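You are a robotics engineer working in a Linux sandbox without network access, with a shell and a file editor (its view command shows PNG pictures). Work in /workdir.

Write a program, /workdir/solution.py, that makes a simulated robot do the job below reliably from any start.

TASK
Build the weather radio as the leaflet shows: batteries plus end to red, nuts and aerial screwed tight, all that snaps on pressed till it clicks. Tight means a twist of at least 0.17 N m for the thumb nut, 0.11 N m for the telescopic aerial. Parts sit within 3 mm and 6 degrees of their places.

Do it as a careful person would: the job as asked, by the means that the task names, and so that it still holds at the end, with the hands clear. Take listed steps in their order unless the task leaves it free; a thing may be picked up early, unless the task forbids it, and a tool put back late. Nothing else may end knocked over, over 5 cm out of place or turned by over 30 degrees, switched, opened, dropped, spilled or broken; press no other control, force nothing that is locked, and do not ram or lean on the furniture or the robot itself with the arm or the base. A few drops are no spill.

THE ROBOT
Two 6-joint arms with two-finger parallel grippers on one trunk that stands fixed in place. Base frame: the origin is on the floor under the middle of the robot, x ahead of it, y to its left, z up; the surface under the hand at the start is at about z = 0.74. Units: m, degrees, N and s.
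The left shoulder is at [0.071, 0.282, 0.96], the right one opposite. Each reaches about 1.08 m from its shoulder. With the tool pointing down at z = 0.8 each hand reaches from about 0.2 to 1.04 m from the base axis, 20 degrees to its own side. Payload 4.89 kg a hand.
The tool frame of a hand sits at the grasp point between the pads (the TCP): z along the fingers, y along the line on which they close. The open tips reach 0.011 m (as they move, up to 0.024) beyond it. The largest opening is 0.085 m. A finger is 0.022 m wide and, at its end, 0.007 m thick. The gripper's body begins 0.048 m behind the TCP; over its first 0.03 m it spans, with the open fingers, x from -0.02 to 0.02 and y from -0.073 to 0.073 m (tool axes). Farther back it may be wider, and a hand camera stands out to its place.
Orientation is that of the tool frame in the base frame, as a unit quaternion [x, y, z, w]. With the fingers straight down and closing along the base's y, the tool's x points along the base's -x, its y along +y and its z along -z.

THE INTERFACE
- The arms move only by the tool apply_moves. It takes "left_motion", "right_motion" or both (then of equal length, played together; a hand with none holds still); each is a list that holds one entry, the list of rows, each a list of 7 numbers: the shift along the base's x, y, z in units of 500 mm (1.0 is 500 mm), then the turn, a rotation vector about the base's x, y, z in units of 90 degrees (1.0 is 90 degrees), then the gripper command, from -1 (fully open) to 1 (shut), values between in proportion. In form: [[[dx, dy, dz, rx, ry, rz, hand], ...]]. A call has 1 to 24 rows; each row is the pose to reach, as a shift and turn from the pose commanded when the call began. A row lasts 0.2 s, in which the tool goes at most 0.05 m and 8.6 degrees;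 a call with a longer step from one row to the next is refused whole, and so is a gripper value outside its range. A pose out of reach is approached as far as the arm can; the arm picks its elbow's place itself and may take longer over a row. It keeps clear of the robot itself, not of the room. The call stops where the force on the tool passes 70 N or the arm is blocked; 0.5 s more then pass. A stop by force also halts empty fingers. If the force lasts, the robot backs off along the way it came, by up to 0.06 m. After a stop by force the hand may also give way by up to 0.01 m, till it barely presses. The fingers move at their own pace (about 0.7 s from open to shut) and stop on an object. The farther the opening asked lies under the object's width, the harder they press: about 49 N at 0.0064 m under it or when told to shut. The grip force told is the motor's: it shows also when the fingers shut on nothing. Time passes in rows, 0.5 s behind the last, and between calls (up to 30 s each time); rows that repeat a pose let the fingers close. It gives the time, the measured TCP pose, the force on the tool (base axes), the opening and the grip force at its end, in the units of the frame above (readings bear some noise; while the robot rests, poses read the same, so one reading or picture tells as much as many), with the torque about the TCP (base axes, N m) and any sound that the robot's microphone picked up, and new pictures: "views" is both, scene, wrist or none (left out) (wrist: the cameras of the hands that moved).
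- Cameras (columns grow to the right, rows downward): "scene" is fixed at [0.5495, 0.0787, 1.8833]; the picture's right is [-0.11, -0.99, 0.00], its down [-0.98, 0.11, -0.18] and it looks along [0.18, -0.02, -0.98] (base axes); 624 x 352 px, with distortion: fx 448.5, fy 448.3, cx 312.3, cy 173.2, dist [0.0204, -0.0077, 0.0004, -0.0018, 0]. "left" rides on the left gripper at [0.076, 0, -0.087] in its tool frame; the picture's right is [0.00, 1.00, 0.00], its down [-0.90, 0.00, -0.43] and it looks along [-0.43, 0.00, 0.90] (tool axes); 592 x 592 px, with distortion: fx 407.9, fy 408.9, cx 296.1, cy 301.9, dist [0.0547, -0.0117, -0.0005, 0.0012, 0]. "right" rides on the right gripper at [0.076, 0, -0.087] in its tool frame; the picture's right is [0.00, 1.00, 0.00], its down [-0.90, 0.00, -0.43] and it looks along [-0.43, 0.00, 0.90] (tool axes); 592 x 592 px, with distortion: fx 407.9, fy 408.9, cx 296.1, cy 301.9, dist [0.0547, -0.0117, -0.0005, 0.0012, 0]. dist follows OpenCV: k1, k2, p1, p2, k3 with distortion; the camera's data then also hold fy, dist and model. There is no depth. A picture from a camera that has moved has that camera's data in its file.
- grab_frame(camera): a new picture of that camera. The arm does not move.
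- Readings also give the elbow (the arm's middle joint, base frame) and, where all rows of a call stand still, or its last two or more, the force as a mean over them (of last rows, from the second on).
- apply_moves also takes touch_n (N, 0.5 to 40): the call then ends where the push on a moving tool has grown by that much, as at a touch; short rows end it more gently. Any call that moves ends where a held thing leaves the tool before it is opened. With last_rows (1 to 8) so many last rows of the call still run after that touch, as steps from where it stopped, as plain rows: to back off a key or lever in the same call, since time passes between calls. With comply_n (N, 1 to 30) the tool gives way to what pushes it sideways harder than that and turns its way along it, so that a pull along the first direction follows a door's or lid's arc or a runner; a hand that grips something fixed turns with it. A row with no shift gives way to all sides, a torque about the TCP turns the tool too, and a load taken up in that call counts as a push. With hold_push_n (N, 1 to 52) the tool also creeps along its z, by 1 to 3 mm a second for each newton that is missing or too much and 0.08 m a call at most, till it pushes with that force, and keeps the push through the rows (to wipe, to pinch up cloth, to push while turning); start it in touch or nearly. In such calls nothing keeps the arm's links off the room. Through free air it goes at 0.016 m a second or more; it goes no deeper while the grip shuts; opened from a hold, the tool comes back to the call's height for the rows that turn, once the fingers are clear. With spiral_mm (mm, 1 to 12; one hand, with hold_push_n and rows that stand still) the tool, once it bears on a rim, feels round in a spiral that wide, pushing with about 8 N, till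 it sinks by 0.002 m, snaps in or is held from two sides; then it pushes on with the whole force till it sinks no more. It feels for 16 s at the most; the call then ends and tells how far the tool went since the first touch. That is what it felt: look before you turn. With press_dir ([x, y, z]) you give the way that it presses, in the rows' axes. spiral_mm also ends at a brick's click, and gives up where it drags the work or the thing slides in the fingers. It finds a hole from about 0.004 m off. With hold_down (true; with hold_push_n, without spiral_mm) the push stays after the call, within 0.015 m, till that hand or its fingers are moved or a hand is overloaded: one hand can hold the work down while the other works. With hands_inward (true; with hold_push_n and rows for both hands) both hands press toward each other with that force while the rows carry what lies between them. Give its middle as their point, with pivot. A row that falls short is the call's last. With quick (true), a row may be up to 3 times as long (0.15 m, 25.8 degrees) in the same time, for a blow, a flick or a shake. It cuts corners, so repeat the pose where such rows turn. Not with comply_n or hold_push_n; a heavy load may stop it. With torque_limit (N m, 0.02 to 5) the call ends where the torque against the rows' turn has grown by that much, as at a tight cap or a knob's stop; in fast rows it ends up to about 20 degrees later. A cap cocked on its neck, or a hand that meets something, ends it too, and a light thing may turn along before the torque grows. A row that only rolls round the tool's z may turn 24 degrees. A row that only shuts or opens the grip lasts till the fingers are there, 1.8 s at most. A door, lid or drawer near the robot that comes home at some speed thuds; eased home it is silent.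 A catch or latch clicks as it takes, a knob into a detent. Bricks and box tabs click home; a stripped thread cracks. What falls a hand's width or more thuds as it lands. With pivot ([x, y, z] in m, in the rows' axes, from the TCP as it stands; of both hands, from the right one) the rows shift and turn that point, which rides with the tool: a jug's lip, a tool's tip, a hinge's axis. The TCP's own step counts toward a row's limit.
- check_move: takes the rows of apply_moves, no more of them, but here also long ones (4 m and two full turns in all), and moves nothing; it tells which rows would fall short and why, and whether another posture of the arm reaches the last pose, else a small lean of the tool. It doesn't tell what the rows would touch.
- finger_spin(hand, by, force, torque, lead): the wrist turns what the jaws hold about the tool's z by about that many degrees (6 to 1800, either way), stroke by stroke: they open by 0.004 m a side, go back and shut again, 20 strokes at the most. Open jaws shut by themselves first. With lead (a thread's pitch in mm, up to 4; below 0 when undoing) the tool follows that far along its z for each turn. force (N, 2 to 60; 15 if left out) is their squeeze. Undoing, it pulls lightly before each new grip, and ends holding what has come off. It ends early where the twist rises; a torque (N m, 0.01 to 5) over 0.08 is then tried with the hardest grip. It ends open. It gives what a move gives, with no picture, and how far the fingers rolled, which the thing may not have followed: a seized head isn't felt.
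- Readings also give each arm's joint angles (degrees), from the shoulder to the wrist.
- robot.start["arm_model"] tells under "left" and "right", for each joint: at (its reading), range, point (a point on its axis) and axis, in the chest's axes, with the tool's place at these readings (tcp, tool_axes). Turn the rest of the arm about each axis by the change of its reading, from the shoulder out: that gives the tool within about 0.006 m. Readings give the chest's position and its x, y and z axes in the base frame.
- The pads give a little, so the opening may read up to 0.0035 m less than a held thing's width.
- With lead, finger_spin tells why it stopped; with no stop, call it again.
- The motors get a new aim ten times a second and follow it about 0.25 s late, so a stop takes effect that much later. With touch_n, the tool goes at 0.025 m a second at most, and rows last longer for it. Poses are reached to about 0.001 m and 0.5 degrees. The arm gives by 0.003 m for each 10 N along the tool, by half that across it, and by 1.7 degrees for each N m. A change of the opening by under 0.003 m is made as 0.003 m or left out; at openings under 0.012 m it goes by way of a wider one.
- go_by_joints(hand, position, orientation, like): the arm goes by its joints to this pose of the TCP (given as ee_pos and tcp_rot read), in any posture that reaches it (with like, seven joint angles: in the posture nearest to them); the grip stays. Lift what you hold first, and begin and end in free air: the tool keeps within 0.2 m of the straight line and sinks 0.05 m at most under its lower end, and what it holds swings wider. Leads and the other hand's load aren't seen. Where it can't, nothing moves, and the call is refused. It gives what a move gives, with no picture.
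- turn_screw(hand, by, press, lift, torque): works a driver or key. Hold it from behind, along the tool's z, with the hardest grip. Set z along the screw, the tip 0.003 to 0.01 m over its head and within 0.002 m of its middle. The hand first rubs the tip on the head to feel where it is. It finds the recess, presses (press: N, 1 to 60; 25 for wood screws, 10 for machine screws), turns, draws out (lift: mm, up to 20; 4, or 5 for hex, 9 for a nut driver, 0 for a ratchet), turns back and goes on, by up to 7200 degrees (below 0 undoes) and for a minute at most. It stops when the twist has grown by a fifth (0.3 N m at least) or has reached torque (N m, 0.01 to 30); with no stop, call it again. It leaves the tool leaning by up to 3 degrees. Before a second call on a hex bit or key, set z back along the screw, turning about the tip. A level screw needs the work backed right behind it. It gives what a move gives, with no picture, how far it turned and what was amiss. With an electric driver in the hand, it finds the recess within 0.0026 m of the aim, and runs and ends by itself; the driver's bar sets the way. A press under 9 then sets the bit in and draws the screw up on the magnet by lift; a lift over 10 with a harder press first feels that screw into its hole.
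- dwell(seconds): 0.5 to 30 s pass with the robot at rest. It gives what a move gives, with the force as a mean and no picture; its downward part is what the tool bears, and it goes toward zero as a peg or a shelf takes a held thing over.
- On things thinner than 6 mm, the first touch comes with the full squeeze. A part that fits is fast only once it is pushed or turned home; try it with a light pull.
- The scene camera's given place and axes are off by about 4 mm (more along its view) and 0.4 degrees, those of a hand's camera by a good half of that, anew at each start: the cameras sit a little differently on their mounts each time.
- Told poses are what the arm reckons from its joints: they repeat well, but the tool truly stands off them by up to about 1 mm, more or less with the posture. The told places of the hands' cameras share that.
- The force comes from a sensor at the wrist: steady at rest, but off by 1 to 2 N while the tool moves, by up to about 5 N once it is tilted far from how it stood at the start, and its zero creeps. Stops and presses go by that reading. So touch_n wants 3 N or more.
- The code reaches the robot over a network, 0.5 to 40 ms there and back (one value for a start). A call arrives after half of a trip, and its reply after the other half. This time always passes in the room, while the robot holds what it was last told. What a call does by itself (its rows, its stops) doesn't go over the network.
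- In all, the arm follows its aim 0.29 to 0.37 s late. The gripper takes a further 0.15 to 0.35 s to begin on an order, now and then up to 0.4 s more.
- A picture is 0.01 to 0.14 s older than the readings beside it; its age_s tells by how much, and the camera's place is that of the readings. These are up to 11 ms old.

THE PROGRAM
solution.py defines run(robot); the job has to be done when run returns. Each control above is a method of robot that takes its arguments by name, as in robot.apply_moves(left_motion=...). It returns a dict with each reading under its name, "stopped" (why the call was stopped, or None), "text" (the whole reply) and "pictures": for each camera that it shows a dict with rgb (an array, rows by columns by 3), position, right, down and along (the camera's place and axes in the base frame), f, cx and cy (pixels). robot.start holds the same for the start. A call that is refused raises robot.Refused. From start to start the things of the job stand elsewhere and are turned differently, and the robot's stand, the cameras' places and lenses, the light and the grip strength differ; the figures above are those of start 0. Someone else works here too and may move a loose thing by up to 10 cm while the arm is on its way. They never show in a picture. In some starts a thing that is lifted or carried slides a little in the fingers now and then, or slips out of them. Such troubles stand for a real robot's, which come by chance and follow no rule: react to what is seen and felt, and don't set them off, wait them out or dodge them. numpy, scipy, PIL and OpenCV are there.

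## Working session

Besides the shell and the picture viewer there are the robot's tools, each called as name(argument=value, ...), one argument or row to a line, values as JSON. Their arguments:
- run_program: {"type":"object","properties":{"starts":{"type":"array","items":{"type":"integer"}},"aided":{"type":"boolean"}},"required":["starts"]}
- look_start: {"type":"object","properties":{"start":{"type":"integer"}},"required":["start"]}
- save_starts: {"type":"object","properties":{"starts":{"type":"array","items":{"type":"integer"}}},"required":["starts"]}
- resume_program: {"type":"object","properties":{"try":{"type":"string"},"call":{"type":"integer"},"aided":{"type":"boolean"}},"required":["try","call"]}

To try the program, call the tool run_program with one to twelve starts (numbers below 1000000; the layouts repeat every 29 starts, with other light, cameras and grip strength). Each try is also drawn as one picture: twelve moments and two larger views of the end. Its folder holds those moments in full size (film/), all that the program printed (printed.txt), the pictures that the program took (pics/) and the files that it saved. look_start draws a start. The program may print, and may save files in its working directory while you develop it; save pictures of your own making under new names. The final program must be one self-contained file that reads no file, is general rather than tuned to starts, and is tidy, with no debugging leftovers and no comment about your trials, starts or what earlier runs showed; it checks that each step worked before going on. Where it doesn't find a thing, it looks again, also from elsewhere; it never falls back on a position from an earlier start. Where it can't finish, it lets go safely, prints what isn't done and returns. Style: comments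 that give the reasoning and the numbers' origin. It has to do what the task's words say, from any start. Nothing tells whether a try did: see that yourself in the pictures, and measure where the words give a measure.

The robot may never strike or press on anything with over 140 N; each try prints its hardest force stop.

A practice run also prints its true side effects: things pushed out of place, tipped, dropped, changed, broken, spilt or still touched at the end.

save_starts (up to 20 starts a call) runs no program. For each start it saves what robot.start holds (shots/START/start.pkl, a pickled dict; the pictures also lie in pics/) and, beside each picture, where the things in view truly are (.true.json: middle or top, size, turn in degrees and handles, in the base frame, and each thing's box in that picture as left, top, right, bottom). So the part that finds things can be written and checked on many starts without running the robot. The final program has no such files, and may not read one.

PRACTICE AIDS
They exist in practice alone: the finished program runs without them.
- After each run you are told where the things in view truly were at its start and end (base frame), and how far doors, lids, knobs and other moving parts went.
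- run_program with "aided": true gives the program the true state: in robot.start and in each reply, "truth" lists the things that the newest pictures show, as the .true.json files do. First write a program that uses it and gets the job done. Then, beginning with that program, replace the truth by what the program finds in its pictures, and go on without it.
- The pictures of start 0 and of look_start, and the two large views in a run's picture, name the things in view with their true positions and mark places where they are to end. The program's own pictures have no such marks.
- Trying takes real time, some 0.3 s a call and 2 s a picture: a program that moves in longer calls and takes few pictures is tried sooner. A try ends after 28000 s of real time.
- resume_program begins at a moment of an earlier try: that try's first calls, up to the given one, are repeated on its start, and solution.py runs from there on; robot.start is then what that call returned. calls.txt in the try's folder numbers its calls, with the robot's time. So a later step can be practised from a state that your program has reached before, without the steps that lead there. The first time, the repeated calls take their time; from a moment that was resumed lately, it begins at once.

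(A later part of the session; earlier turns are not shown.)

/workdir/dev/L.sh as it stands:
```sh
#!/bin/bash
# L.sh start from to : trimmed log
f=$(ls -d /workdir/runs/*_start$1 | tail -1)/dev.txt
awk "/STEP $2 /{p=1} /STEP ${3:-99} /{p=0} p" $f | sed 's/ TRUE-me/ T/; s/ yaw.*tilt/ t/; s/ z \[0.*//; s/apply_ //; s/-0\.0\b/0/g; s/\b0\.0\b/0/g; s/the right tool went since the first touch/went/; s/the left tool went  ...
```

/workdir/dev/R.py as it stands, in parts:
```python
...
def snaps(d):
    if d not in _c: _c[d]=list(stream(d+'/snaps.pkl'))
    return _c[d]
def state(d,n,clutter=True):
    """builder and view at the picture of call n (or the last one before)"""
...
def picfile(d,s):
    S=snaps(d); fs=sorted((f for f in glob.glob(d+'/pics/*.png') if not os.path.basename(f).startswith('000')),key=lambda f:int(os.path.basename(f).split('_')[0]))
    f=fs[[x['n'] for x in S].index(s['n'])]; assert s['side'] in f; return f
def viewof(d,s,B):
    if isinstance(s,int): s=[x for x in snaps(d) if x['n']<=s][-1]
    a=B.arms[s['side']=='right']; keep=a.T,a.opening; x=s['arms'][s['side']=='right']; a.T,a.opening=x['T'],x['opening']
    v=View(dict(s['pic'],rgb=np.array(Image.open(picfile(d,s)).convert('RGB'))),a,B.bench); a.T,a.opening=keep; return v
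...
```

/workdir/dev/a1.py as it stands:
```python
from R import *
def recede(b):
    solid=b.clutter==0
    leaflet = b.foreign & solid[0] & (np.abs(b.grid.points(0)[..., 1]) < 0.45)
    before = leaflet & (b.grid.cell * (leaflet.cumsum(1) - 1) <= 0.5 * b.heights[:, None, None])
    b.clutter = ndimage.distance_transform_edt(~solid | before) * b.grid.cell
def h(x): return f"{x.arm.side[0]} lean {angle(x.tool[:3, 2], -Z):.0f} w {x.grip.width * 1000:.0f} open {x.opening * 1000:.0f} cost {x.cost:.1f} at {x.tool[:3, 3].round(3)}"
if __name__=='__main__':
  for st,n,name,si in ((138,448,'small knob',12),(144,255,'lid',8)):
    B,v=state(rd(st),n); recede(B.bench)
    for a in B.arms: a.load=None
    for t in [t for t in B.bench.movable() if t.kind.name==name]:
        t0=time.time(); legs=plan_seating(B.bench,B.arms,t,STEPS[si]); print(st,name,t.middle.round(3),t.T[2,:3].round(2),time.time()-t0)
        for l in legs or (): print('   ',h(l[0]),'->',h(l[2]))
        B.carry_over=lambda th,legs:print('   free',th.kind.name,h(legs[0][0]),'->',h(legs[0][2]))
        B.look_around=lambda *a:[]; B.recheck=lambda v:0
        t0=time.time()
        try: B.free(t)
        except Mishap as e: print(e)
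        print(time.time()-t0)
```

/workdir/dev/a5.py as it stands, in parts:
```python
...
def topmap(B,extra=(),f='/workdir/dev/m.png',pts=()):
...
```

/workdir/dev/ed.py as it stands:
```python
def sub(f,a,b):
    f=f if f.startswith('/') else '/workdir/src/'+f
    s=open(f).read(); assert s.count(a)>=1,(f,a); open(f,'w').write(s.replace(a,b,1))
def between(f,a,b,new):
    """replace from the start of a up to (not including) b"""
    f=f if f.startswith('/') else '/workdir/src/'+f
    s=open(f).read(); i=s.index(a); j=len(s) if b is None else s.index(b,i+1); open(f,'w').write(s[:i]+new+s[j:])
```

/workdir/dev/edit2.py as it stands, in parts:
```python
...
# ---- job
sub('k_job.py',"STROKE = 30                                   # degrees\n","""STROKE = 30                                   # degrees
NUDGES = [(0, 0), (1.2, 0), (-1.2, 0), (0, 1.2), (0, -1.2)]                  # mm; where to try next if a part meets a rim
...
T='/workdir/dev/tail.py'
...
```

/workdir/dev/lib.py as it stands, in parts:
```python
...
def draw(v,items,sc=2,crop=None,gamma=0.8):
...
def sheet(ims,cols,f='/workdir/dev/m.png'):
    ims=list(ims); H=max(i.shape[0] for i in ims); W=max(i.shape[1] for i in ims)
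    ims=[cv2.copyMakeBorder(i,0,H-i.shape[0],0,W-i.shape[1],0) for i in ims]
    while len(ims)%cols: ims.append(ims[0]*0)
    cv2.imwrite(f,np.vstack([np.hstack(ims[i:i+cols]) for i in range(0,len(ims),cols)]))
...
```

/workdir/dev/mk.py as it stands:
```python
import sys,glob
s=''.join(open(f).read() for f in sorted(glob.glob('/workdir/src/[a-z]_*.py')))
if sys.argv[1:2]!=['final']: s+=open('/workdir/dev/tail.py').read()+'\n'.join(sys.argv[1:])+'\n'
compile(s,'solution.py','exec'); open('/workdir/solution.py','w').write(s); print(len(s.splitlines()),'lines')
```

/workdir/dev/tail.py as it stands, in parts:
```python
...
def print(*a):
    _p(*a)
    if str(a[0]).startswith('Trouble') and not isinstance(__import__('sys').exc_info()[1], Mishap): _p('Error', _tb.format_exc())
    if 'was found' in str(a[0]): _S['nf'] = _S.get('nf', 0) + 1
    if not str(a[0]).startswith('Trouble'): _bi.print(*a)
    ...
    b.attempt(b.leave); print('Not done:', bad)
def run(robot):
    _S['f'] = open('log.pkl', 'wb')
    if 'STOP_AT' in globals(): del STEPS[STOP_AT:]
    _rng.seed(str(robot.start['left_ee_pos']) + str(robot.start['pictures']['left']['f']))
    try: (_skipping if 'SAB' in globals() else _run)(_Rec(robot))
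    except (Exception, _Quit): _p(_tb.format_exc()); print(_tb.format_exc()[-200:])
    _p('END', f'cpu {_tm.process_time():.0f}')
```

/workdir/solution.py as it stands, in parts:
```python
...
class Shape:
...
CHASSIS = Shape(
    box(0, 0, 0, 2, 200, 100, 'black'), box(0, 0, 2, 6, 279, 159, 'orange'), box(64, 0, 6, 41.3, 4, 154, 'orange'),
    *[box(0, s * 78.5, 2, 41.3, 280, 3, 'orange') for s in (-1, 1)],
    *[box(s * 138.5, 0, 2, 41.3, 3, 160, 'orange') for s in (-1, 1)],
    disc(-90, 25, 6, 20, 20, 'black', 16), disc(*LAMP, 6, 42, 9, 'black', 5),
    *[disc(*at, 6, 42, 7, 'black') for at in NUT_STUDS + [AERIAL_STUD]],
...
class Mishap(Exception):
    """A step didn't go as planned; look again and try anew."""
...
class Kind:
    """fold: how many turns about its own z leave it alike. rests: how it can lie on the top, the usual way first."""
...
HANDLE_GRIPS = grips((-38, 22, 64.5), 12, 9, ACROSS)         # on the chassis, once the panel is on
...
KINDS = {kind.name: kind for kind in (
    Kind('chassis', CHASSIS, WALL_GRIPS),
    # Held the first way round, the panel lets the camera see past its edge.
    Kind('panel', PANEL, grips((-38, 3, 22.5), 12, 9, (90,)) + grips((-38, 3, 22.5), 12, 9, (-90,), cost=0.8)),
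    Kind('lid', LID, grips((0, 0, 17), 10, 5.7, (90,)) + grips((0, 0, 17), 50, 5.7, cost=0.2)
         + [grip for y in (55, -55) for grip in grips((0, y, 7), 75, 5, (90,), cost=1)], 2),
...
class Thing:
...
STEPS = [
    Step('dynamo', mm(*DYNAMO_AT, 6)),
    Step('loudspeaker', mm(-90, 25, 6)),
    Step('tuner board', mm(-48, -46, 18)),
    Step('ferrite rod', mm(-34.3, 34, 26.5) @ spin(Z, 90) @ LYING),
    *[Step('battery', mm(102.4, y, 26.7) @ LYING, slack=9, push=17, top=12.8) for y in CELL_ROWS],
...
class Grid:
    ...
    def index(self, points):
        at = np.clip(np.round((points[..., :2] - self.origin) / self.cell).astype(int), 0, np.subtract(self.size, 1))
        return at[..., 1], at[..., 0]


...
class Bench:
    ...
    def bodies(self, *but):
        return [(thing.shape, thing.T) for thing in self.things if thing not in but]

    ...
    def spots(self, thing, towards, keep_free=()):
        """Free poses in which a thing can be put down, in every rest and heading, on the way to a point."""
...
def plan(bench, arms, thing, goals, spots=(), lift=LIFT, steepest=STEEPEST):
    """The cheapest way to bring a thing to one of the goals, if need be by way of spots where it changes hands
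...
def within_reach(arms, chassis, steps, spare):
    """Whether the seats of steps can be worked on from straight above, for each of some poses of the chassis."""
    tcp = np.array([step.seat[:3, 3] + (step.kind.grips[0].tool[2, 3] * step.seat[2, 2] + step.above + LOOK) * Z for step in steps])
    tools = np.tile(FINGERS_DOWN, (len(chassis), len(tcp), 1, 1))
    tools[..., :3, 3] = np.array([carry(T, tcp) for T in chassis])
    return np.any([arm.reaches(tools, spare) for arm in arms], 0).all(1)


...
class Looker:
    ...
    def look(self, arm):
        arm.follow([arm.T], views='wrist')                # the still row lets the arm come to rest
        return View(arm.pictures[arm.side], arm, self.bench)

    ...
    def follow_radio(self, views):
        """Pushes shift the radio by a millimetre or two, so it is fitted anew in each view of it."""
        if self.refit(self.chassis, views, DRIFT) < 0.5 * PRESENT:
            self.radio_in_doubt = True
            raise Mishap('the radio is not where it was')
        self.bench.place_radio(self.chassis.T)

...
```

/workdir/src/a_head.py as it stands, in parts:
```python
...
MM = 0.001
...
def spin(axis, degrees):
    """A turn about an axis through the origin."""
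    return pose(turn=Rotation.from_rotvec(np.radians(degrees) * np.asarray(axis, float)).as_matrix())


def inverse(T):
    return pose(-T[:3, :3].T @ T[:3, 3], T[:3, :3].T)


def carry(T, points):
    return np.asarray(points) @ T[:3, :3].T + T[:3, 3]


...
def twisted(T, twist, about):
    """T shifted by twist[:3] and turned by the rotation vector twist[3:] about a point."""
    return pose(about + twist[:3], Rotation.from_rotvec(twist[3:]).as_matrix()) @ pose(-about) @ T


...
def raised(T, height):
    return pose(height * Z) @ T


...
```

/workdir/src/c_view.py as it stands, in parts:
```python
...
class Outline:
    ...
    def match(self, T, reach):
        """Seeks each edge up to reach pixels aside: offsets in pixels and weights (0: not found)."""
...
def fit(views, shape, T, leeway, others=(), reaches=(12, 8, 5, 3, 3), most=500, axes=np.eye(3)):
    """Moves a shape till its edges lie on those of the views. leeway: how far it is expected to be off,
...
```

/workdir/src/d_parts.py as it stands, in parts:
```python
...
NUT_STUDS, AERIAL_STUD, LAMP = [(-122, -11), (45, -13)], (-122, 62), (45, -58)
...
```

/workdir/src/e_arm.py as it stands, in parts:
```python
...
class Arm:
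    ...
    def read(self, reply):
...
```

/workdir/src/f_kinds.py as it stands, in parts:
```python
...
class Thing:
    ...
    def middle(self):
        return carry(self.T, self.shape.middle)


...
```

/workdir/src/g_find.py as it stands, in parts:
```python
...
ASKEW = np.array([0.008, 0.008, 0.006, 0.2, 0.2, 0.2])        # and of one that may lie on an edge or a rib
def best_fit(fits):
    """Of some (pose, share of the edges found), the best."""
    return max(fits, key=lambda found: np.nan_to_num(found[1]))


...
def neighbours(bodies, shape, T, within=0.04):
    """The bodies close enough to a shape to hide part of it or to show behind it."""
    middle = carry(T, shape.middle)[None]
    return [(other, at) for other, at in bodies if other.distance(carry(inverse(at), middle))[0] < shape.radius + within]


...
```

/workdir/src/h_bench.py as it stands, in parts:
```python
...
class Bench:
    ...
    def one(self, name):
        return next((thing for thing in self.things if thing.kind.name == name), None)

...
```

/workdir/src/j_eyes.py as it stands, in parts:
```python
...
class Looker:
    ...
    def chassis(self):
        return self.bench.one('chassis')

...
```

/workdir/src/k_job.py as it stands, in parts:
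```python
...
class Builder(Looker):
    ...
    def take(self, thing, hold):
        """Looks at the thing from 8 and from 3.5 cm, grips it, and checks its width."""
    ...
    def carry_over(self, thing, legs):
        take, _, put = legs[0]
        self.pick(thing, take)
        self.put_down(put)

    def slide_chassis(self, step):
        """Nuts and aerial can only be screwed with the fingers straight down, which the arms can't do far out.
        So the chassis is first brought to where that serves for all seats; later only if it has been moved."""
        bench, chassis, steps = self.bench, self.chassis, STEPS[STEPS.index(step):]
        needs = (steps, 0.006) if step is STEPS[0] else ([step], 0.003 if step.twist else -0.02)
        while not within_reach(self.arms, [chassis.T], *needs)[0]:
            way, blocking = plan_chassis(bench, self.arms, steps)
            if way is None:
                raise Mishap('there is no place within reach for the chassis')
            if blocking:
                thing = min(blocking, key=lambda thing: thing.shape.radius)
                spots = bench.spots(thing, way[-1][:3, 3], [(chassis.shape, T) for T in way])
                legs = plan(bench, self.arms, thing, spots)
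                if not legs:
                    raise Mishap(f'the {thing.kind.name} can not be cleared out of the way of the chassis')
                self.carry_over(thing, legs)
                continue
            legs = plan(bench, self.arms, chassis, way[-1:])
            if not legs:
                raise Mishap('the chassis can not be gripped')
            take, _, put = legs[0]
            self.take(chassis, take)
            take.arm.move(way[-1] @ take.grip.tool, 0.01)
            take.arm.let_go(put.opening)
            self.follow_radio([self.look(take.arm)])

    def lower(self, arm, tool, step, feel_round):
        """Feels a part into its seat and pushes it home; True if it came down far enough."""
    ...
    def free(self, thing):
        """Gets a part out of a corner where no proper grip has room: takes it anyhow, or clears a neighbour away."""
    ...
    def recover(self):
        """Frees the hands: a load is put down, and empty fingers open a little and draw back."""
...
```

```bash
cd /workdir; W=170 dev/L.sh 169 15 16 | head -32; cd dev; cat > a6.py <<'E'
from a5 import *
import re
for st in (124,155,159,164,165,128,152,170,139,160,161):
    d=rd(st); L=open(d+'/dev.txt').read().splitlines()
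    i=[k for k,l in enumerate(L) if 'insert bulb' in l][0]
    n=[int(re.match(r'\[(\d+)',l)[1]) for l in L[i:] if 'lowered' in l][0]
    B,v=state(d,n,False); a=[a for a in B.arms if a.load][0]
    print(st,a.side,'tool z',a.T[:3,2].round(2),'x',a.T[:3,0].round(2),'y',a.T[:3,1].round(2))
B,v=state(rd(166),227); b=B.bench; t=b.one('ferrite rod'); print((inverse(B.chassis.T)@t.T).round(3))
topmap(B)
im=cv2.imread('m.png'); c=np.int32([(0.65-t.middle[1])*1000,(1.2-t.middle[0])*1000]); cv2.imwrite('m.png',cv2.resize(im[c[1]-120:c[1]+120,c[0]-120:c[0]+120],None,fx=3,fy=3))
E
OPENBLAS_NUM_THREADS=1 python a6.py
```

```text
[532] STEP 15 bulb cpu 59 t 1345
[532] take bulb r lean 23 w 14 open 36 cost 0.3 at [0.753 -0.3 0.768]
[534] refit bulb 1 0.53 [0.8 -3.6 0][0 0 -2.0] 
[536] refit bulb 2 0.54 [0 -0.1 0][0 0 -0.4] 
[538] gripped 13.5 F [0.9 0.6 1.8]
[539] sight 0.09 [0.4 0 0][0 0 0] 
[540] insert bulb r lean 67 w 14 open 36 cost 2.9 at [0.746 -0.064 0.813]
[544] sight 0.34 [1.2 -0.2 2.9][0 -0.5 0] 
[544] SLID [1.2 -0.2 2.9][0 -0.5 0] 
[544] refit chassis 1 0.81 [0 0.6 0][0 0 0] 
[547] r {'touch_': 4} at [744.0 -66.7 812.0] F [-4.1 0.6 0.7] tz -0.41 w 0.0135 | touch
[547] eased z 812.0 F [-0.1 -0.6 1.0]
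[547] lowered True [0.4 -0.2 0][0.2 0.5 0] F [-4.1 0.6 0.7] []
[550] refit chassis 1 0.89 [0.1 -0.1 0][0 0 0] 
[550] inspect bulb 0.66 [-1.4 0.5 0.6][0.1 -0.5 0] 
[550] approach bulb r lean 0 w 0 open 0 cost 0 at [0.756 -0.046 0.836]
[553] refit chassis 1 0.82 [0.1 -0.7 0][0 0 0.1] 
[555] r {'touch_': 4} at [757.3 -46.3 835.2] F [0.5 0 2.2] tz 0 w 0 | touch
[555] top high 7.5 z 835.2
[556] r {'hold_p': 15} at [757.7 -46.6 834.7] F [0.2 -1.9 15.4] tz 0 w 0 | 
[557] r {'hold_p': 25} at [757.7 -46.5 834.7] F [-2.3 -3.0 24.7] tz 0.01 w 0 | 
[558] r {'hold_p': 35} at [757.9 -46.7 834.5] F [-4.4 -4.5 34.6] tz 0.07 w 0 | 
[559] r {'hold_p': 45} at [758.2 -47.0 834.2] F [-7.5 -6.4 44.3] tz 0.12 w 0 | 
[562] eased z 835.3 F [0.9 -0.5 0.1]
[563] Trouble: the bulb does not click.
[563] RECOVER
[563] STEP 15 bulb cpu 61 t 1400
[563] FREE bulb
[567] refit cap 2 0.85 [-0.1 -0.5 0][0 0 -2.2] 
[567] refit bulb 2 0.60 [1.4 2.0 0][0 0 0] 
[567] Trouble: no hand can bring the bulb to its place.
[567] RECOVER
124 right tool z [ 0.52  0.75 -0.4 ] x [0.24 0.32 0.92] y [ 0.82 -0.57 -0.01]
155 left tool z [ 0.19  0.68 -0.71] x [0.18 0.68 0.71] y [ 0.97 -0.26  0.  ]
159 right tool z [-0.12  0.91 -0.39] x [-0.05  0.39  0.92] y [0.99 0.13 0.  ]
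164 right tool z [-0.46  0.79 -0.4 ] x [-0.2   0.34  0.92] y [ 0.86  0.5  -0.  ]
165 left tool z [ 0.78  0.48 -0.4 ] x [0.34 0.21 0.92] y [ 0.53 -0.85  0.  ]
128 right tool z [ 0.18  0.68 -0.71] x [0.18 0.68 0.71] y [ 0.97 -0.25 -0.  ]
152 left tool z [ 0.37  0.6  -0.71] x [0.37 0.6  0.71] y [ 0.85 -0.53 -0.  ]
170 right tool z [-0.24  0.66 -0.71] x [-0.25  0.66  0.7 ] y [0.94 0.35 0.01]
139 right tool z [ 0.47  0.79 -0.39] x [0.2  0.33 0.92] y [ 0.86 -0.51 -0.  ]
160 right tool z [ 0.24  0.67 -0.71] x [0.24 0.67 0.71] y [ 0.94 -0.34  0.  ]
161 right tool z [ 0.17  0.69 -0.7 ] x [0.16 0.69 0.71] y [ 0.97 -0.23  0.  ]
[[ 0.    -0.308 -0.951 -0.07 ]
 [ 0.    -0.951  0.308  0.06 ]
 [-1.    -0.    -0.     0.014]
 [ 0.     0.     0.     1.   ]]
```

View /workdir/dev/m.png

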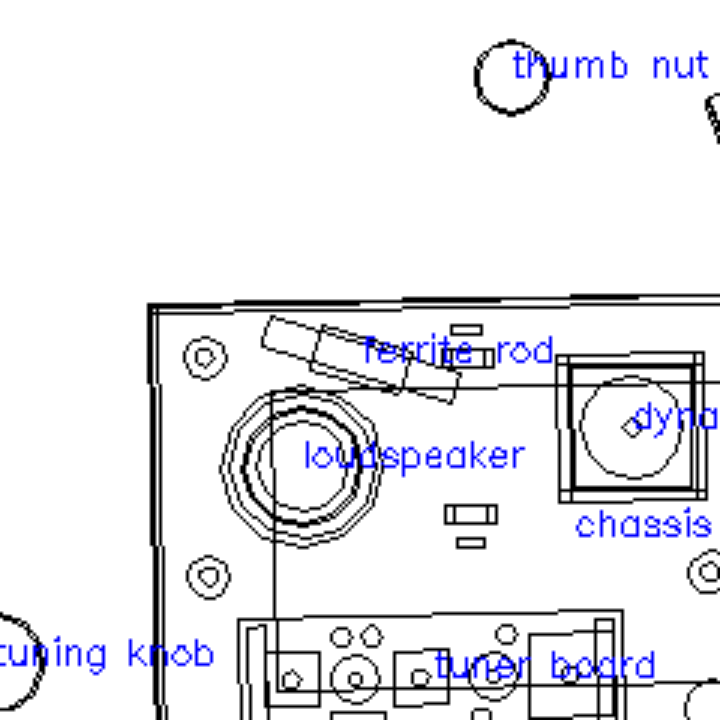

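```bash
cd /workdir/dev; cat > a6.py <<'E'
from a5 import *
S=snaps(rd(169))
print([x['name'] for x in S[-1]['truth']])
for s in S:
    if s['n'] in (544,550,553,567):
        print(s['n'],[{k:v for k,v in x.items() if k in('name','centre','tilt','foot_top_z')} for x in s['truth'] if 'lamp' in x['name'] or 'bulb' in x['name']])
B,v=state(rd(169),553,False); print(carry(B.chassis.T,np.r_[LAMP,30]*MM))
E
OPENBLAS_NUM_THREADS=1 python a6.py; cd ..; for d in runs/02[678]_*; do awk '/STEP 15 /{p=1} /STEP 16 /{p=0} p' $d/dev.txt | grep -o "top high [-0-9.]*\|'hold_p': [0-9]*}.*snap" | sed "s/}.*//; s/'hold_p': /F/" | tr '\n' ' '; echo -n "| "; done; ls runs/028_start169
```

```text
['radio chassis', 'loudspeaker', 'dynamo', 'tuner board', 'radio panel', 'ferrite rod', 'radio battery', 'radio battery', 'radio battery', 'battery lid', 'thumb nut', 'thumb nut', 'telescopic aerial', 'small knob', 'small knob', 'tuning knob']
544 []
550 []
553 []
567 []
[ 0.75646206 -0.04577632  0.76969226]
top high 1.3 F25 | top high 2.1 F25 | top high 1.0 F25 | top high 0.9 F15 | top high 2.0 F25 | | top high 1.5 F15 | | top high 0.6 F25 | top high 1.2 F15 | top high 1.6 F25 | top high 0.6 F25 | top high 1.7 F25 | top high 0.6 F25 | top high -0.4 F15 | top high 0.6 F25 | top high 1.2 F25 | top high 1.4 F15 | top high 1.0 F15 | top high 0.9 F15 | | top high 7.5 | top high 0.2 F25 | | | | top high 1.3 F15 | | calls.txt
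dev.txt
film.png
log.pkl
printed.txt
snaps.pkl
solution.py
```

View /workdir/runs/028_start169/film.png

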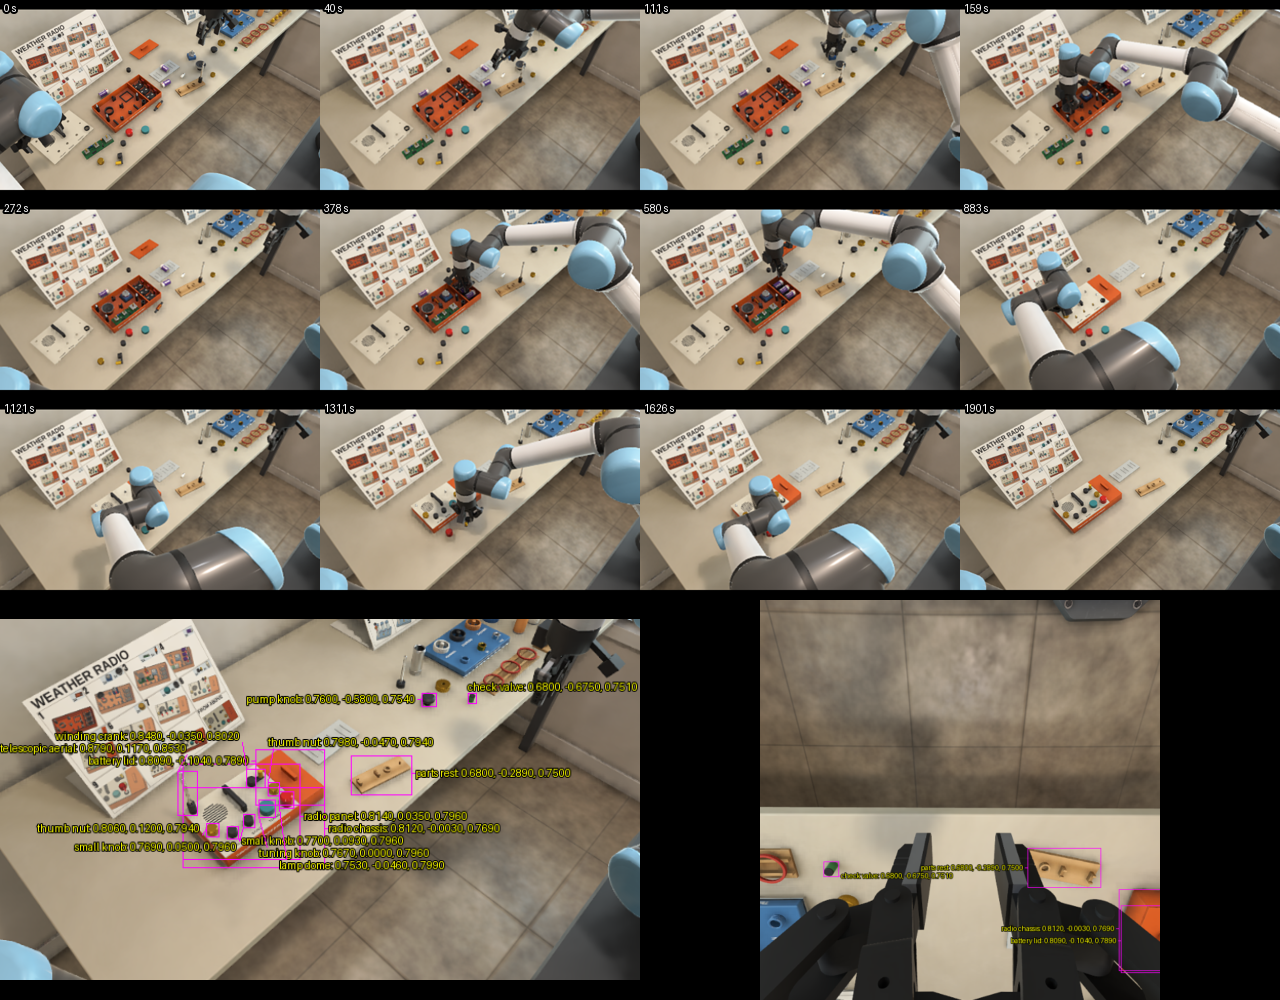

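```bash
cd /workdir/dev; cat > e.py <<'E'
from ed import *
# F: any of the parts in the way first
between('k_job.py',"            if blocking:\n","            legs = plan(bench, self.arms, chassis","""            if blocking:
                self.clear(sorted(blocking, key=lambda thing: thing.shape.radius), [(chassis.shape, T) for T in way])
                continue
""")
sub('k_job.py',"        while not within_reach(self.arms, [chassis.T], *needs)[0]:\n            way,","""        for _ in range(10):
            if within_reach(self.arms, [chassis.T], *needs)[0]:
                return
            way,""")
sub('k_job.py',"""            self.follow_radio([self.look(take.arm)])
""","""            self.follow_radio([self.look(take.arm)])
        raise Mishap('the chassis is still out of reach')
""")
sub('k_job.py',"    def slide_chassis(self, step):",'''    def clear(self, things, keep_free):
        """Moves the first of some parts that a hand can get at away from some bodies."""
        for thing in things:
            if legs := plan(self.bench, self.arms, thing, self.bench.spots(thing, keep_free[-1][1][:3, 3], keep_free)):
                return self.carry_over(thing, legs)
        self.free(things[0])

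    def slide_chassis(self, step):''')
open('mk.py','w').write('''import sys,glob,pickle,base64,zlib
s=''.join(open(f).read() for f in sorted(glob.glob('/workdir/src/[a-z]_*.py')))
args=sys.argv[1:]
if args[:1]!=['final']:
    for i,a in enumerate(args):
        if a.startswith('RESUME='):     # RESUME=run:start:n:step
            import R
            run,st,n,step=a[7:].split(':'); S=[x for x in R.snaps(R.rd(st,run)) if x['n']<=int(n)]
            d=dict(S[-1],clutter=[x['clutter'] for x in S if 'clutter' in x][-1],step=int(step),truth=None); print('snap',d['n'])
            args[i]='RESUME='+repr(base64.b64encode(zlib.compress(pickle.dumps(d))))
    s+=open('/workdir/dev/tail.py').read()+'\\n'.join(args)+'\\n'
compile(s,'solution.py','exec'); open('/workdir/solution.py','w').write(s); print(len(s.splitlines()),'lines')
''')
sub('/workdir/dev/tail.py',"def run(robot):\n","""def _restore(B):
    import base64, zlib
    s = _pk.loads(zlib.decompress(base64.b64decode(RESUME))); b = B.bench; c = s['clutter']
    b.low, b.high, b.foreign, b.on_top, b.carved = s['low'], s['high'], c[1], c[2], True
    b.clutter = ndimage.distance_transform_edt(np.unpackbits(c[0])[:b.clutter.size].reshape(b.clutter.shape) == 0) * b.grid.cell
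    for name, T, seat, lost, fallen in s['things']:
        t = Thing(KINDS[name], T); t.seat, t.lost, t.fallen = seat, lost, fallen; b.things.append(t)
        if seat is not None and name != 'chassis': t.seat = min((st.seat for st in STEPS), key=lambda x: np.abs(x - seat).sum())
    if len(s['solids']) != len(CHASSIS.solids):
        B.chassis.shape = Shape(*s['solids'], spacing=2); B.chassis.kind = Kind('chassis', B.chassis.shape, HANDLE_GRIPS)
    for a, x in zip(B.arms, s['arms']):
        a.mount_error, a.top_colour, a.asked = x['mount_error'], x['top_colour'], a.opening
        if x['load'] is not None: b.things[x['load']].lost = b.things[x['load']].fallen = True
    work = B.work; B.work = lambda st: STEPS.index(st) >= s['step'] and work(st)
    B.recover()
def run(robot):
    if 'RESUME' in globals(): Builder.take_stock = _restore
""")
E
python e.py; python mk.py RESUME=028:169:550:15 STOP_AT=15 "_r0=_restore" "def _restore(B): _r0(B); t=B.bench.one('bulb'); [B.look_at(B.arms[1],t.middle,0.15,l,r) for l,r in ((0,0),(0,90),(0,-90),(40,160))]"
```

```text
snap 550
2062 lines
```

resume_program(
  try="028_start169",
  call=550,
  aided=true,
)

```text
start 169: the program crashed; ended at 1376 s after 0 calls; force stops 0; side effects: none; picture: runs/029_start169/film.png
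truly, at the start (base frame, m): radio chassis middle [0.815, -0.005, 0.769], turned -90.0 degrees; loudspeaker middle [0.73, -0.424, 0.756], turned -35.0 degrees; dynamo middle [0.816, -0.454, 0.766], turned 59.0 degrees; tuner board middle [0.737, 0.222, 0.76], turned -96.0 degrees; radio panel middle [0.885, 0.297, 0.754], turned -82.0 degrees; ferrite rod middle [0.708, -0.096, 0.748], turned -78.0 degrees; radio battery middle [0.94, 0.04, 0.753], turned -95.0 degrees; radio battery middle [0.848, -0.279, 0.758], turned 1.0 degrees; radio battery middle [0.777, -0.213, 0.753], turned 80.0 degrees; battery lid middle [1.043, -0.316, 0.752], turned 3.0 degrees; thumb nut middle [0.675, 0.253, 0.748], turned 26.0 degrees; thumb nut middle [0.652, -0.431, 0.748], turned -111.0 degrees; telescopic aerial middle [0.667, -0.346, 0.815], turned -103.0 degrees; small knob middle [0.674, 0.141, 0.749], turned -90.0 degrees; small knob middle [0.979, -0.146, 0.749], turned 105.0 degrees; tuning knob middle [0.656, 0.034, 0.749], turned -126.0 degrees
truly, at the end (base frame, m): radio chassis middle [0.814, -0.001, 0.769], turned -91.0 degrees; tuner board middle [0.77, 0.047, 0.778], turned -91.0 degrees; radio panel middle [0.816, 0.037, 0.796], turned -91.0 degrees; radio battery middle [0.855, -0.104, 0.767], turned -91.0 degrees; battery lid middle [0.812, -0.103, 0.789], turned 89.0 degrees; thumb nut middle [0.806, 0.121, 0.794], turned -2.0 degrees; thumb nut middle [0.8, -0.046, 0.794], turned -100.0 degrees; small knob middle [0.771, 0.094, 0.796], turned -45.0 degrees; small knob middle [0.77, 0.051, 0.796], turned 29.0 degrees; tuning knob middle [0.769, 0.001, 0.796], turned -176.0 degrees; winding crank middle [0.85, -0.033, 0.802], turned -91.0 degrees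; alert lamp middle [0.757, -0.043, 0.797], turned -118.0 degrees; lamp dome middle [0.693, 0.093, 0.753], turned 79.0 degrees; parts rest middle [0.68, -0.289, 0.75], turned -103.0 degrees; battery rest middle [0.848, -0.279, 0.744], turned -89.0 degrees
Traceback (most recent call last):
  File "solution.py", line 2055, in run
    _rng.seed(str(robot.start['left_ee_pos']) + str(robot.start['pictures']['left']['f']))
                                                    ~~~~~~~~~~~~~~~~~~~~~~~^^^^^^^^
KeyError: 'left'
```

```bash
cd /workdir/dev; sed -i "s/str(robot.start\['pictures'\]\['left'\]\['f'\])/str([p['f'] for p in (robot.start.get('pictures') or {}).values()])/" tail.py; python mk.py RESUME=028:169:550:15 STOP_AT=15 "_r0=_restore" "def _restore(B): _r0(B); t=B.bench.one('bulb'); B.look_around(t.middle, 0.2, (110, 0, -110)); [B.look_at(B.arms[1],t.middle,0.15,l,r) for l,r in ((40,160),)]"
```

```text
snap 550
2062 lines
```

resume_program(
  try="028_start169",
  call=550,
  aided=true,
)

```text
start 169: the program ran to its end; ended at 1417 s after 14 calls; force stops 0; side effects: none; picture: runs/030_start169/film.png
truly, at the start (base frame, m): radio chassis middle [0.815, -0.005, 0.769], turned -90.0 degrees; loudspeaker middle [0.73, -0.424, 0.756], turned -35.0 degrees; dynamo middle [0.816, -0.454, 0.766], turned 59.0 degrees; tuner board middle [0.737, 0.222, 0.76], turned -96.0 degrees; radio panel middle [0.885, 0.297, 0.754], turned -82.0 degrees; ferrite rod middle [0.708, -0.096, 0.748], turned -78.0 degrees; radio battery middle [0.94, 0.04, 0.753], turned -95.0 degrees; radio battery middle [0.848, -0.279, 0.758], turned 1.0 degrees; radio battery middle [0.777, -0.213, 0.753], turned 80.0 degrees; battery lid middle [1.043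, -0.316, 0.752], turned 3.0 degrees; thumb nut middle [0.675, 0.253, 0.748], turned 26.0 degrees; thumb nut middle [0.652, -0.431, 0.748], turned -111.0 degrees; telescopic aerial middle [0.667, -0.346, 0.815], turned -103.0 degrees; small knob middle [0.674, 0.141, 0.749], turned -90.0 degrees; small knob middle [0.979, -0.146, 0.749], turned 105.0 degrees; tuning knob middle [0.656, 0.034, 0.749], turned -126.0 degrees
truly, at the end (base frame, m): radio chassis middle [0.814, -0.001, 0.769], turned -91.0 degrees; radio panel middle [0.816, 0.037, 0.796], turned -91.0 degrees; battery lid middle [0.812, -0.103, 0.789], turned 89.0 degrees; thumb nut middle [0.806, 0.121, 0.794], turned -2.0 degrees; thumb nut middle [0.8, -0.046, 0.794], turned -100.0 degrees; telescopic aerial middle [0.667, -0.346, 0.815], turned -103.0 degrees; small knob middle [0.771, 0.094, 0.796], turned -45.0 degrees; small knob middle [0.77, 0.051, 0.796], turned 29.0 degrees; tuning knob middle [0.769, 0.001, 0.796], turned -176.0 degrees; winding crank middle [0.85, -0.033, 0.802], turned -91.0 degrees; alert lamp middle [0.757, -0.043, 0.797], turned -118.0 degrees; lamp dome middle [0.693, 0.093, 0.753], turned 79.0 degrees; parts rest middle [0.68, -0.289, 0.75], turned -103.0 degrees; check valve middle [0.68, -0.675, 0.751], turned -90.0 degrees; pump knob middle [0.76, -0.58, 0.754], turned -90.0 degrees
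The radio is built.
```

```bash
cd /workdir/dev; ls ../runs/030_start169/pics; cat > a6.py <<'E'
from a5 import *
d=rd(169); S=snaps(d); B,v=state(d,S[-1]['n']); V=[viewof(d,s,B) for s in S]; b=B.bench; t=b.one('bulb')
print([x for x in S[-1]['truth'] if x['name']=='alert lamp'])
t.T=raised(B.chassis.T@STEPS[15].seat,0.0075)
near=neighbours(b.bodies(t),t.shape,t.T); tip=min(0.4,0.012/t.shape.radius)
F=[]
for T in [t.T]+[twisted(t.T,np.r_[0,0,0,tip*spin(Z,hd)[:3,0]],t.middle) for hd in range(0,360,60)]:
    T,s=fit(V[:3],t.shape,T,ASKEW,near); F.append((T,s)); print(round(s,2),carry(T,t.shape.middle).round(4),T[:3,2].round(2),(carry(inverse(B.chassis.T),T[:3,3])*1000).round(1))
T,s=best_fit(F)
sheet([draw(v,[(t.shape,T,near)],3,170) for v in V],4)
E
OPENBLAS_NUM_THREADS=1 python a6.py
```

```text
607_right.json
607_right.png
611_right.json
611_right.png
613_right.json
613_right.png
615_right.json
615_right.png
619_right.json
619_right.png
[{'name': 'alert lamp', 'centre': [0.757, -0.043, 0.797], 'size': [0.014, 0.014, 0.034], 'yaw': -118.0, 'tilt': 29, 'foot_top_z': [0.778, 0.815]}]
0.51 [ 0.7582 -0.0482  0.7936] [ 0.14 -0.08  0.99] [ 46.1 -58.5  37.8]
0.54 [ 0.7579 -0.0485  0.7941] [ 0.06 -0.26  0.96] [ 43.5 -57.5  38.6]
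0.55 [ 0.7583 -0.0486  0.7917] [ 0.18 -0.17  0.97] [ 45.  -59.1  36.2]
0.47 [ 0.758  -0.048   0.7949] [0.14 0.02 0.99] [ 47.5 -58.6  39. ]
0.37 [ 0.7575 -0.0478  0.7956] [-0.01  0.28  0.96] [ 51.7 -56.6  40.2]
0.33 [ 0.7581 -0.0477  0.792 ] [-0.06  0.21  0.98] [ 50.3 -55.1  36.3]
0.43 [ 0.7572 -0.0482  0.7948] [-0.17 -0.15  0.97] [ 44.9 -54.4  39.2]
```

View /workdir/dev/m.png

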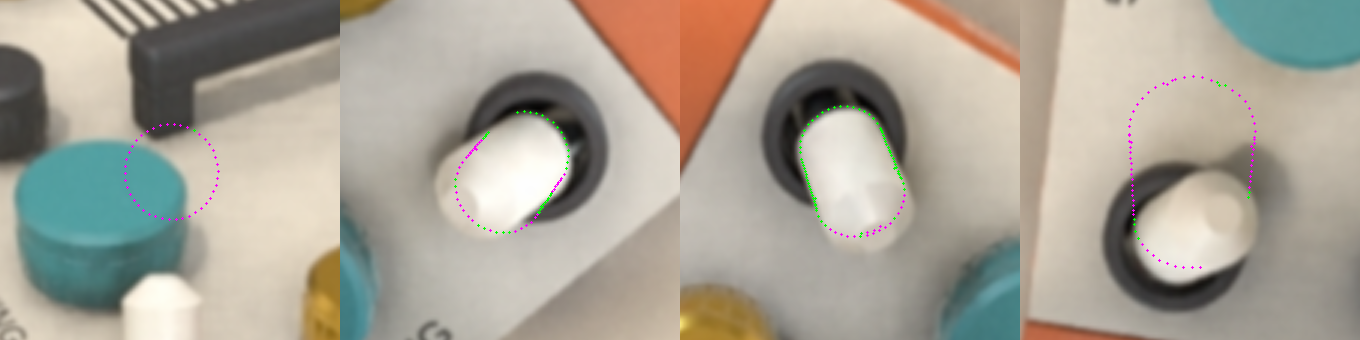

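```bash
cd /workdir/dev; cat > e.py <<'E'
from ed import *
sub('/workdir/dev/R.py',"    f=fs[[x['n']","    fs=fs[-len(S):]; f=fs[[x['n']")
E
python e.py; OPENBLAS_NUM_THREADS=1 python a6.py
```

```text
[{'name': 'alert lamp', 'centre': [0.757, -0.043, 0.797], 'size': [0.014, 0.014, 0.034], 'yaw': -118.0, 'tilt': 29, 'foot_top_z': [0.778, 0.815]}]
0.63 [ 0.7572 -0.0437  0.7958] [0.03 0.15 0.99] [ 45.3 -57.6  39.9]
0.32 [ 0.7574 -0.0451  0.7956] [ 0.07 -0.53  0.85] [ 35.7 -58.4  42.1]
0.58 [ 0.7577 -0.0441  0.7963] [ 0.22 -0.01  0.98] [ 43.2 -60.4  40.6]
0.77 [ 0.7575 -0.0434  0.7949] [0.2  0.33 0.92] [ 48.1 -60.   40. ]
0.8 [ 0.7576 -0.0435  0.7951] [0.18 0.36 0.92] [ 48.7 -59.7  40.4]
0.64 [ 0.7576 -0.0435  0.7939] [-0.03  0.15  0.99] [ 45.3 -56.3  38.1]
0.47 [ 0.7582 -0.042   0.8   ] [-0.36 -0.33  0.87] [ 35.7 -50.4  46.1]
```

View /workdir/dev/m.png

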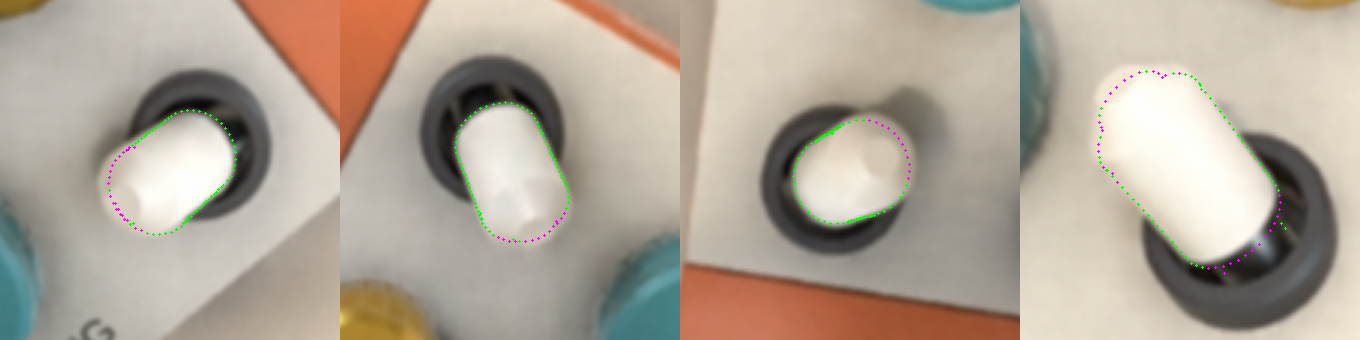

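```bash
cd /workdir; for k in 8 9 11 12 14 16 17; do echo -n "step $k: "; for d in runs/02[678]_*; do awk "/STEP $k /{p=1} /STEP $((k+1)) /{p=0} p" $d/dev.txt | grep -o "top high [-0-9.]*\|'hold_p': [0-9]*.*snap" | sed "s/[},].*//; s/'hold_p': /F/; s/top high //" | tr '\n' ' '; echo -n "|"; done; echo; done; W=150 dev/L.sh 171 7 8 | head -24; W=150 dev/L.sh 175 6 7 | head -36
```

```text
step 8: F20 |F20 |0.6 F25 |F20 |-0.1 F35 |F20 |||F20 |-0.1 F35 |-0.1 F25 |-0.9 F35 |F20 |1.4 F52 |F20 |F20 |F20 |0.1 F25 |F20 |-1.0 F25 ||F20 |F20 ||||F20 ||
step 9: -0.5 |0.7 |0.3 |-1.3 |0.7 |0.3 |0.3 ||-1.2 |-0.0 |-0.4 |-0.6 |-0.9 |1.3 |-0.3 |-0.5 |-0.4 |0.2 |-0.3 |-0.4 ||-0.4 |0.3 ||||-0.4 ||
step 11: -0.6 F35 |1.2 F45 |-0.1 F45 |-1.4 F35 |0.7 F35 |-0.1 F25 |0.1 F35 ||-1.0 F35 |-0.4 F35 |0.0 F35 |-0.8 F25 |1.2 1.3 F25 |-0.5 F25 |-1.6 F35 |-0.3 F35 |-0.6 F35 |-0.1 F35 |-0.1 F25 |-0.3 F25 ||-0.5 F35 |-0.1 F45 ||||-0.3 F25 ||
step 12: -0.5 F35 |0.9 F25 |-0.3 F35 |-0.9 F25 |0.9 F35 |0.5 F25 |0.1 F35 ||-0.5 F35 |-0.4 F15 |-0.6 F35 |-0.9 F35 |-0.7 F25 |1.1 F25 |-0.8 F25 |-0.8 F15 |-0.9 F25 |-0.1 F25 |-0.2 F25 |-0.4 F25 ||-0.4 F35 |0.9 F25 ||||-0.3 F25 ||
step 14: -0.6 F35 |2.3 F35 |0.4 F35 |-0.7 F25 |-0.5 F35 ||-0.0 F35 ||-1.2 F25 |-0.2 F25 |-0.8 F35 |-0.9 F35 |0.1 F25 |0.5 F35 |0.5 F15 |-1.2 F25 |-0.2 F35 |0.1 F45 |-0.4 F25 |-0.8 F25 ||-0.5 F25 |-0.3 F35 ||||-0.3 F25 ||
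step 16: 0.5 F15 |2.2 F25 |0.4 F15 |0.0 F35 |1.7 F25 ||1.6 F15 ||-0.2 F25 |0.6 F25 |0.9 F25 |0.2 F25 |2.6 F35 |1.0 F15 |0.2 F25 |0.3 F15 |0.2 F25 |0.9 F25 |1.0 F25 |0.7 F25 ||0.8 F25 |0.6 F25 ||||0.8 F25 ||
step 17: -0.5 |0.6 |1.1 |-0.5 |0.7 ||1.5 ||-0.1 |0.5 |-0.6 |-0.7 |-0.5 |1.6 |0.2 |0.2 |-0.2 |0.2 |0.1 |-0.4 ||0.3 |||||0.6 ||
[235] STEP 7 panel cpu 40 t 444
[235] take panel l lean 0 w 12 open 34 cost 0.1 at [0.873 0.326 0.778]
[238] refit panel 1 0.85 [-0.2 -0.8 0][0 0 0] T [-1.0 0 0] t 0
[240] refit panel 2 0.81 [0 0 0][0 0 0] T [-1.0 0 0] t 0
[242] gripped 12.0 F [0.2 0.4 -0.2]
[243] sight 0.70 [0.1 0.5 0.1][0 0 0] T [-1.0 0 0] t 0
[244] insert panel l lean 0 w 12 open 34 cost 0.1 at [0.813 0.034 0.82]
[248] sight 0.70 [0.1 0.1 0][0 -0.2 0] T [-1.0 0 0] t 0
[249] SABOTAGE hover panel
[251] Trouble: the panel was dropped on purpose.
[251] RECOVER
[251] SEARCH panel
[256] refit tuning knob 2 0.65 [0.7 -0.8 0][0 0 -3.2] T [-2.0 0 1.0] t 0
[256] refit thumb nut 2 0.87 [0.7 0.6 0][0 0 3.7] T [-2.0 0 0] t 0
[256] refit small knob 2 0.96 [-0.3 -0.6 0][0 0 0] T [-1.0 0 1.0] t 0
[256] refit small knob 2 0.91 [0.5 -0.2 0][0 0 0] T [-2.0 -1.0 1.0] t 0
[256] find panel 0.12 [0.79 0.069 0.76][-0.24 -0.06 0.97] T [7.0 -28.0 53.0] t 0
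[261] refit thumb nut 2 0.86 [-1.5 -0.8 0][0 0 0] T [0 0 0] t 0
[261] refit small knob 2 0.76 [-1.3 -0.4 0][0 0 0] T [0 0 1.0] t 0
[261] find panel 0.19 [0.847 0.103 0.756][0.01 -0.07 1.0] T [-50.0 -62.0 57.0] t 0
[265] refit thumb nut 2 0.86 [-0.5 0.3 0][0 0 0] T [0 0 0] t 0
[265] find panel 0.20 [0.777 0.02 0.805][0.02 -0.11 0.99] T [20.0 21.0 8.0] t 0
[270] refit tuning knob 2 0.90 [-0.8 0.4 0][0 0 -0.1] T [-1.0 0 1.0] t 0
[270] refit cap 2 0.84 [0 -0.7 0][0 0 5.2] 
[331] STEP 6 battery cpu 68 t 618
[331] take battery r lean 15 w 25 open 47 cost 0.1 at [0.846 -0.395 0.773]
[334] refit battery 1 0.76 [0 1.3 0][0 0 0.2] T [0 -2.0 0] t 0
[336] refit battery 2 0.73 [0 -0.1 0][0 0 0.1] T [0 -2.0 0] t 0
[338] gripped 25.6 F [-0.7 0.1 0.4]
[339] sight 0.51 [0.2 0 0][0 0 0] T [1.0 -2.0 0] t 0
[340] insert battery r lean 15 w 25 open 33 cost 0.8 at [0.779 0.138 0.786]
[344] sight 0.64 [0.9 -0.1 -2.8][0 -1.3 0] T [-1.0 -2.0 -1.0] t 0
[344] SLID [0.9 -0.1 -2.8][0 -1.3 0] T [-1.0 -2.0 -4.0] t 0
[344] refit chassis 1 0.47 [1.6 2.0 0][0 0 0.3] 
[346] r {'touch_': 6} at [779.6 139.3 801.1] F [0.4 -0.2 0.2] tz 0 w 0.0256 | touch
[347] r {'hold_p': 6} at [779.9 139.0 796.0] F [1.3 0.9 2.9] tz 0.02 w 0.0256 | 
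[348] r {'hold_p': 6} at [780.1 138.9 792.8] F [1.1 0.5 3.5] tz 0.02 w 0.0256 | 
[349] r {'hold_p': 6} at [780.1 138.9 792.8] F [0.6 0 5.7] tz 0.04 w 0.0256 | 
[350] r {'hold_p': 8, 'spiral': 3} at [779.3 134.9 790.6] F [0.2 -0.7 2.9] tz 0.02 w 0.0252 | went: [-0.0011, -0.0039, -0.0022]; stopped in row 6 (rig
[351] r {'hold_p': 17} at [779.3 135.2 790.4] F [-3.9 -2.7 16.7] tz 0.05 w 0.0252 | 
[353] eased z 790.2 F [-0.3 0.2 1.1]
[353] lowered True [-3.1 0.4 8.0][-0.2 -0.2 -0.4] F [0 0 1.7] []
[356] refit chassis 1 0.40 [0.8 1.2 0][0 0 -0.3] 
[356] inspect battery 0.55 [-2.4 0.2 2.4][0 13.0 0.4] T [-2.0 -6.0 11.0] t 32
[356] approach battery l lean 0 w 0 open 0 cost 0 at [0.782 0.144 0.811]
[359] refit chassis 1 0.51 [-1.5 -2.4 0][0 0 -0.1] 
[361] l {'touch_': 4} at [780.5 141.0 814.8] F [0.4 1.2 -0.4] tz 0.02 w 0 | touch
[361] top high 11.9 z 814.8
[362] l {'hold_p': 15} at [781.1 141.1 814.6] F [-0.1 1.0 15.9] tz 0.02 w 0 | 
[363] l {'hold_p': 25} at [781.1 141.0 814.5] F [-3.2 2.6 25.7] tz 0.06 w 0 | 
[364] l {'hold_p': 35} at [781.1 141.0 814.4] F [-5.2 3.3 33.6] tz 0.06 w 0 | 
[365] l {'hold_p': 45} at [781.2 141.0 814.3] F [-8.2 4.4 45.2] tz 0.06 w 0 | 
[367] eased z 814.6 F [0 0.5 0.6]
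[368] Trouble: the battery does not click.
[368] RECOVER
[368] STEP 6 battery cpu 70 t 692
[368] take battery l lean 0 w 25 open 33 cost 0.6 at [0.78 0.141 0.784]
[370] refit battery 1 0.42 [-0.3 0 -0.4][1.7 -0.2 1.8] T [0 -3.0 12.0] t 32
[372] refit battery 2 0.38 [0.3 -0.2 0.4][0.6 -0.1 1.0] T [0 -3.0 11.0] t 32
[374] gripped 25.2 F [-0.5 0.7 -0.4]
```

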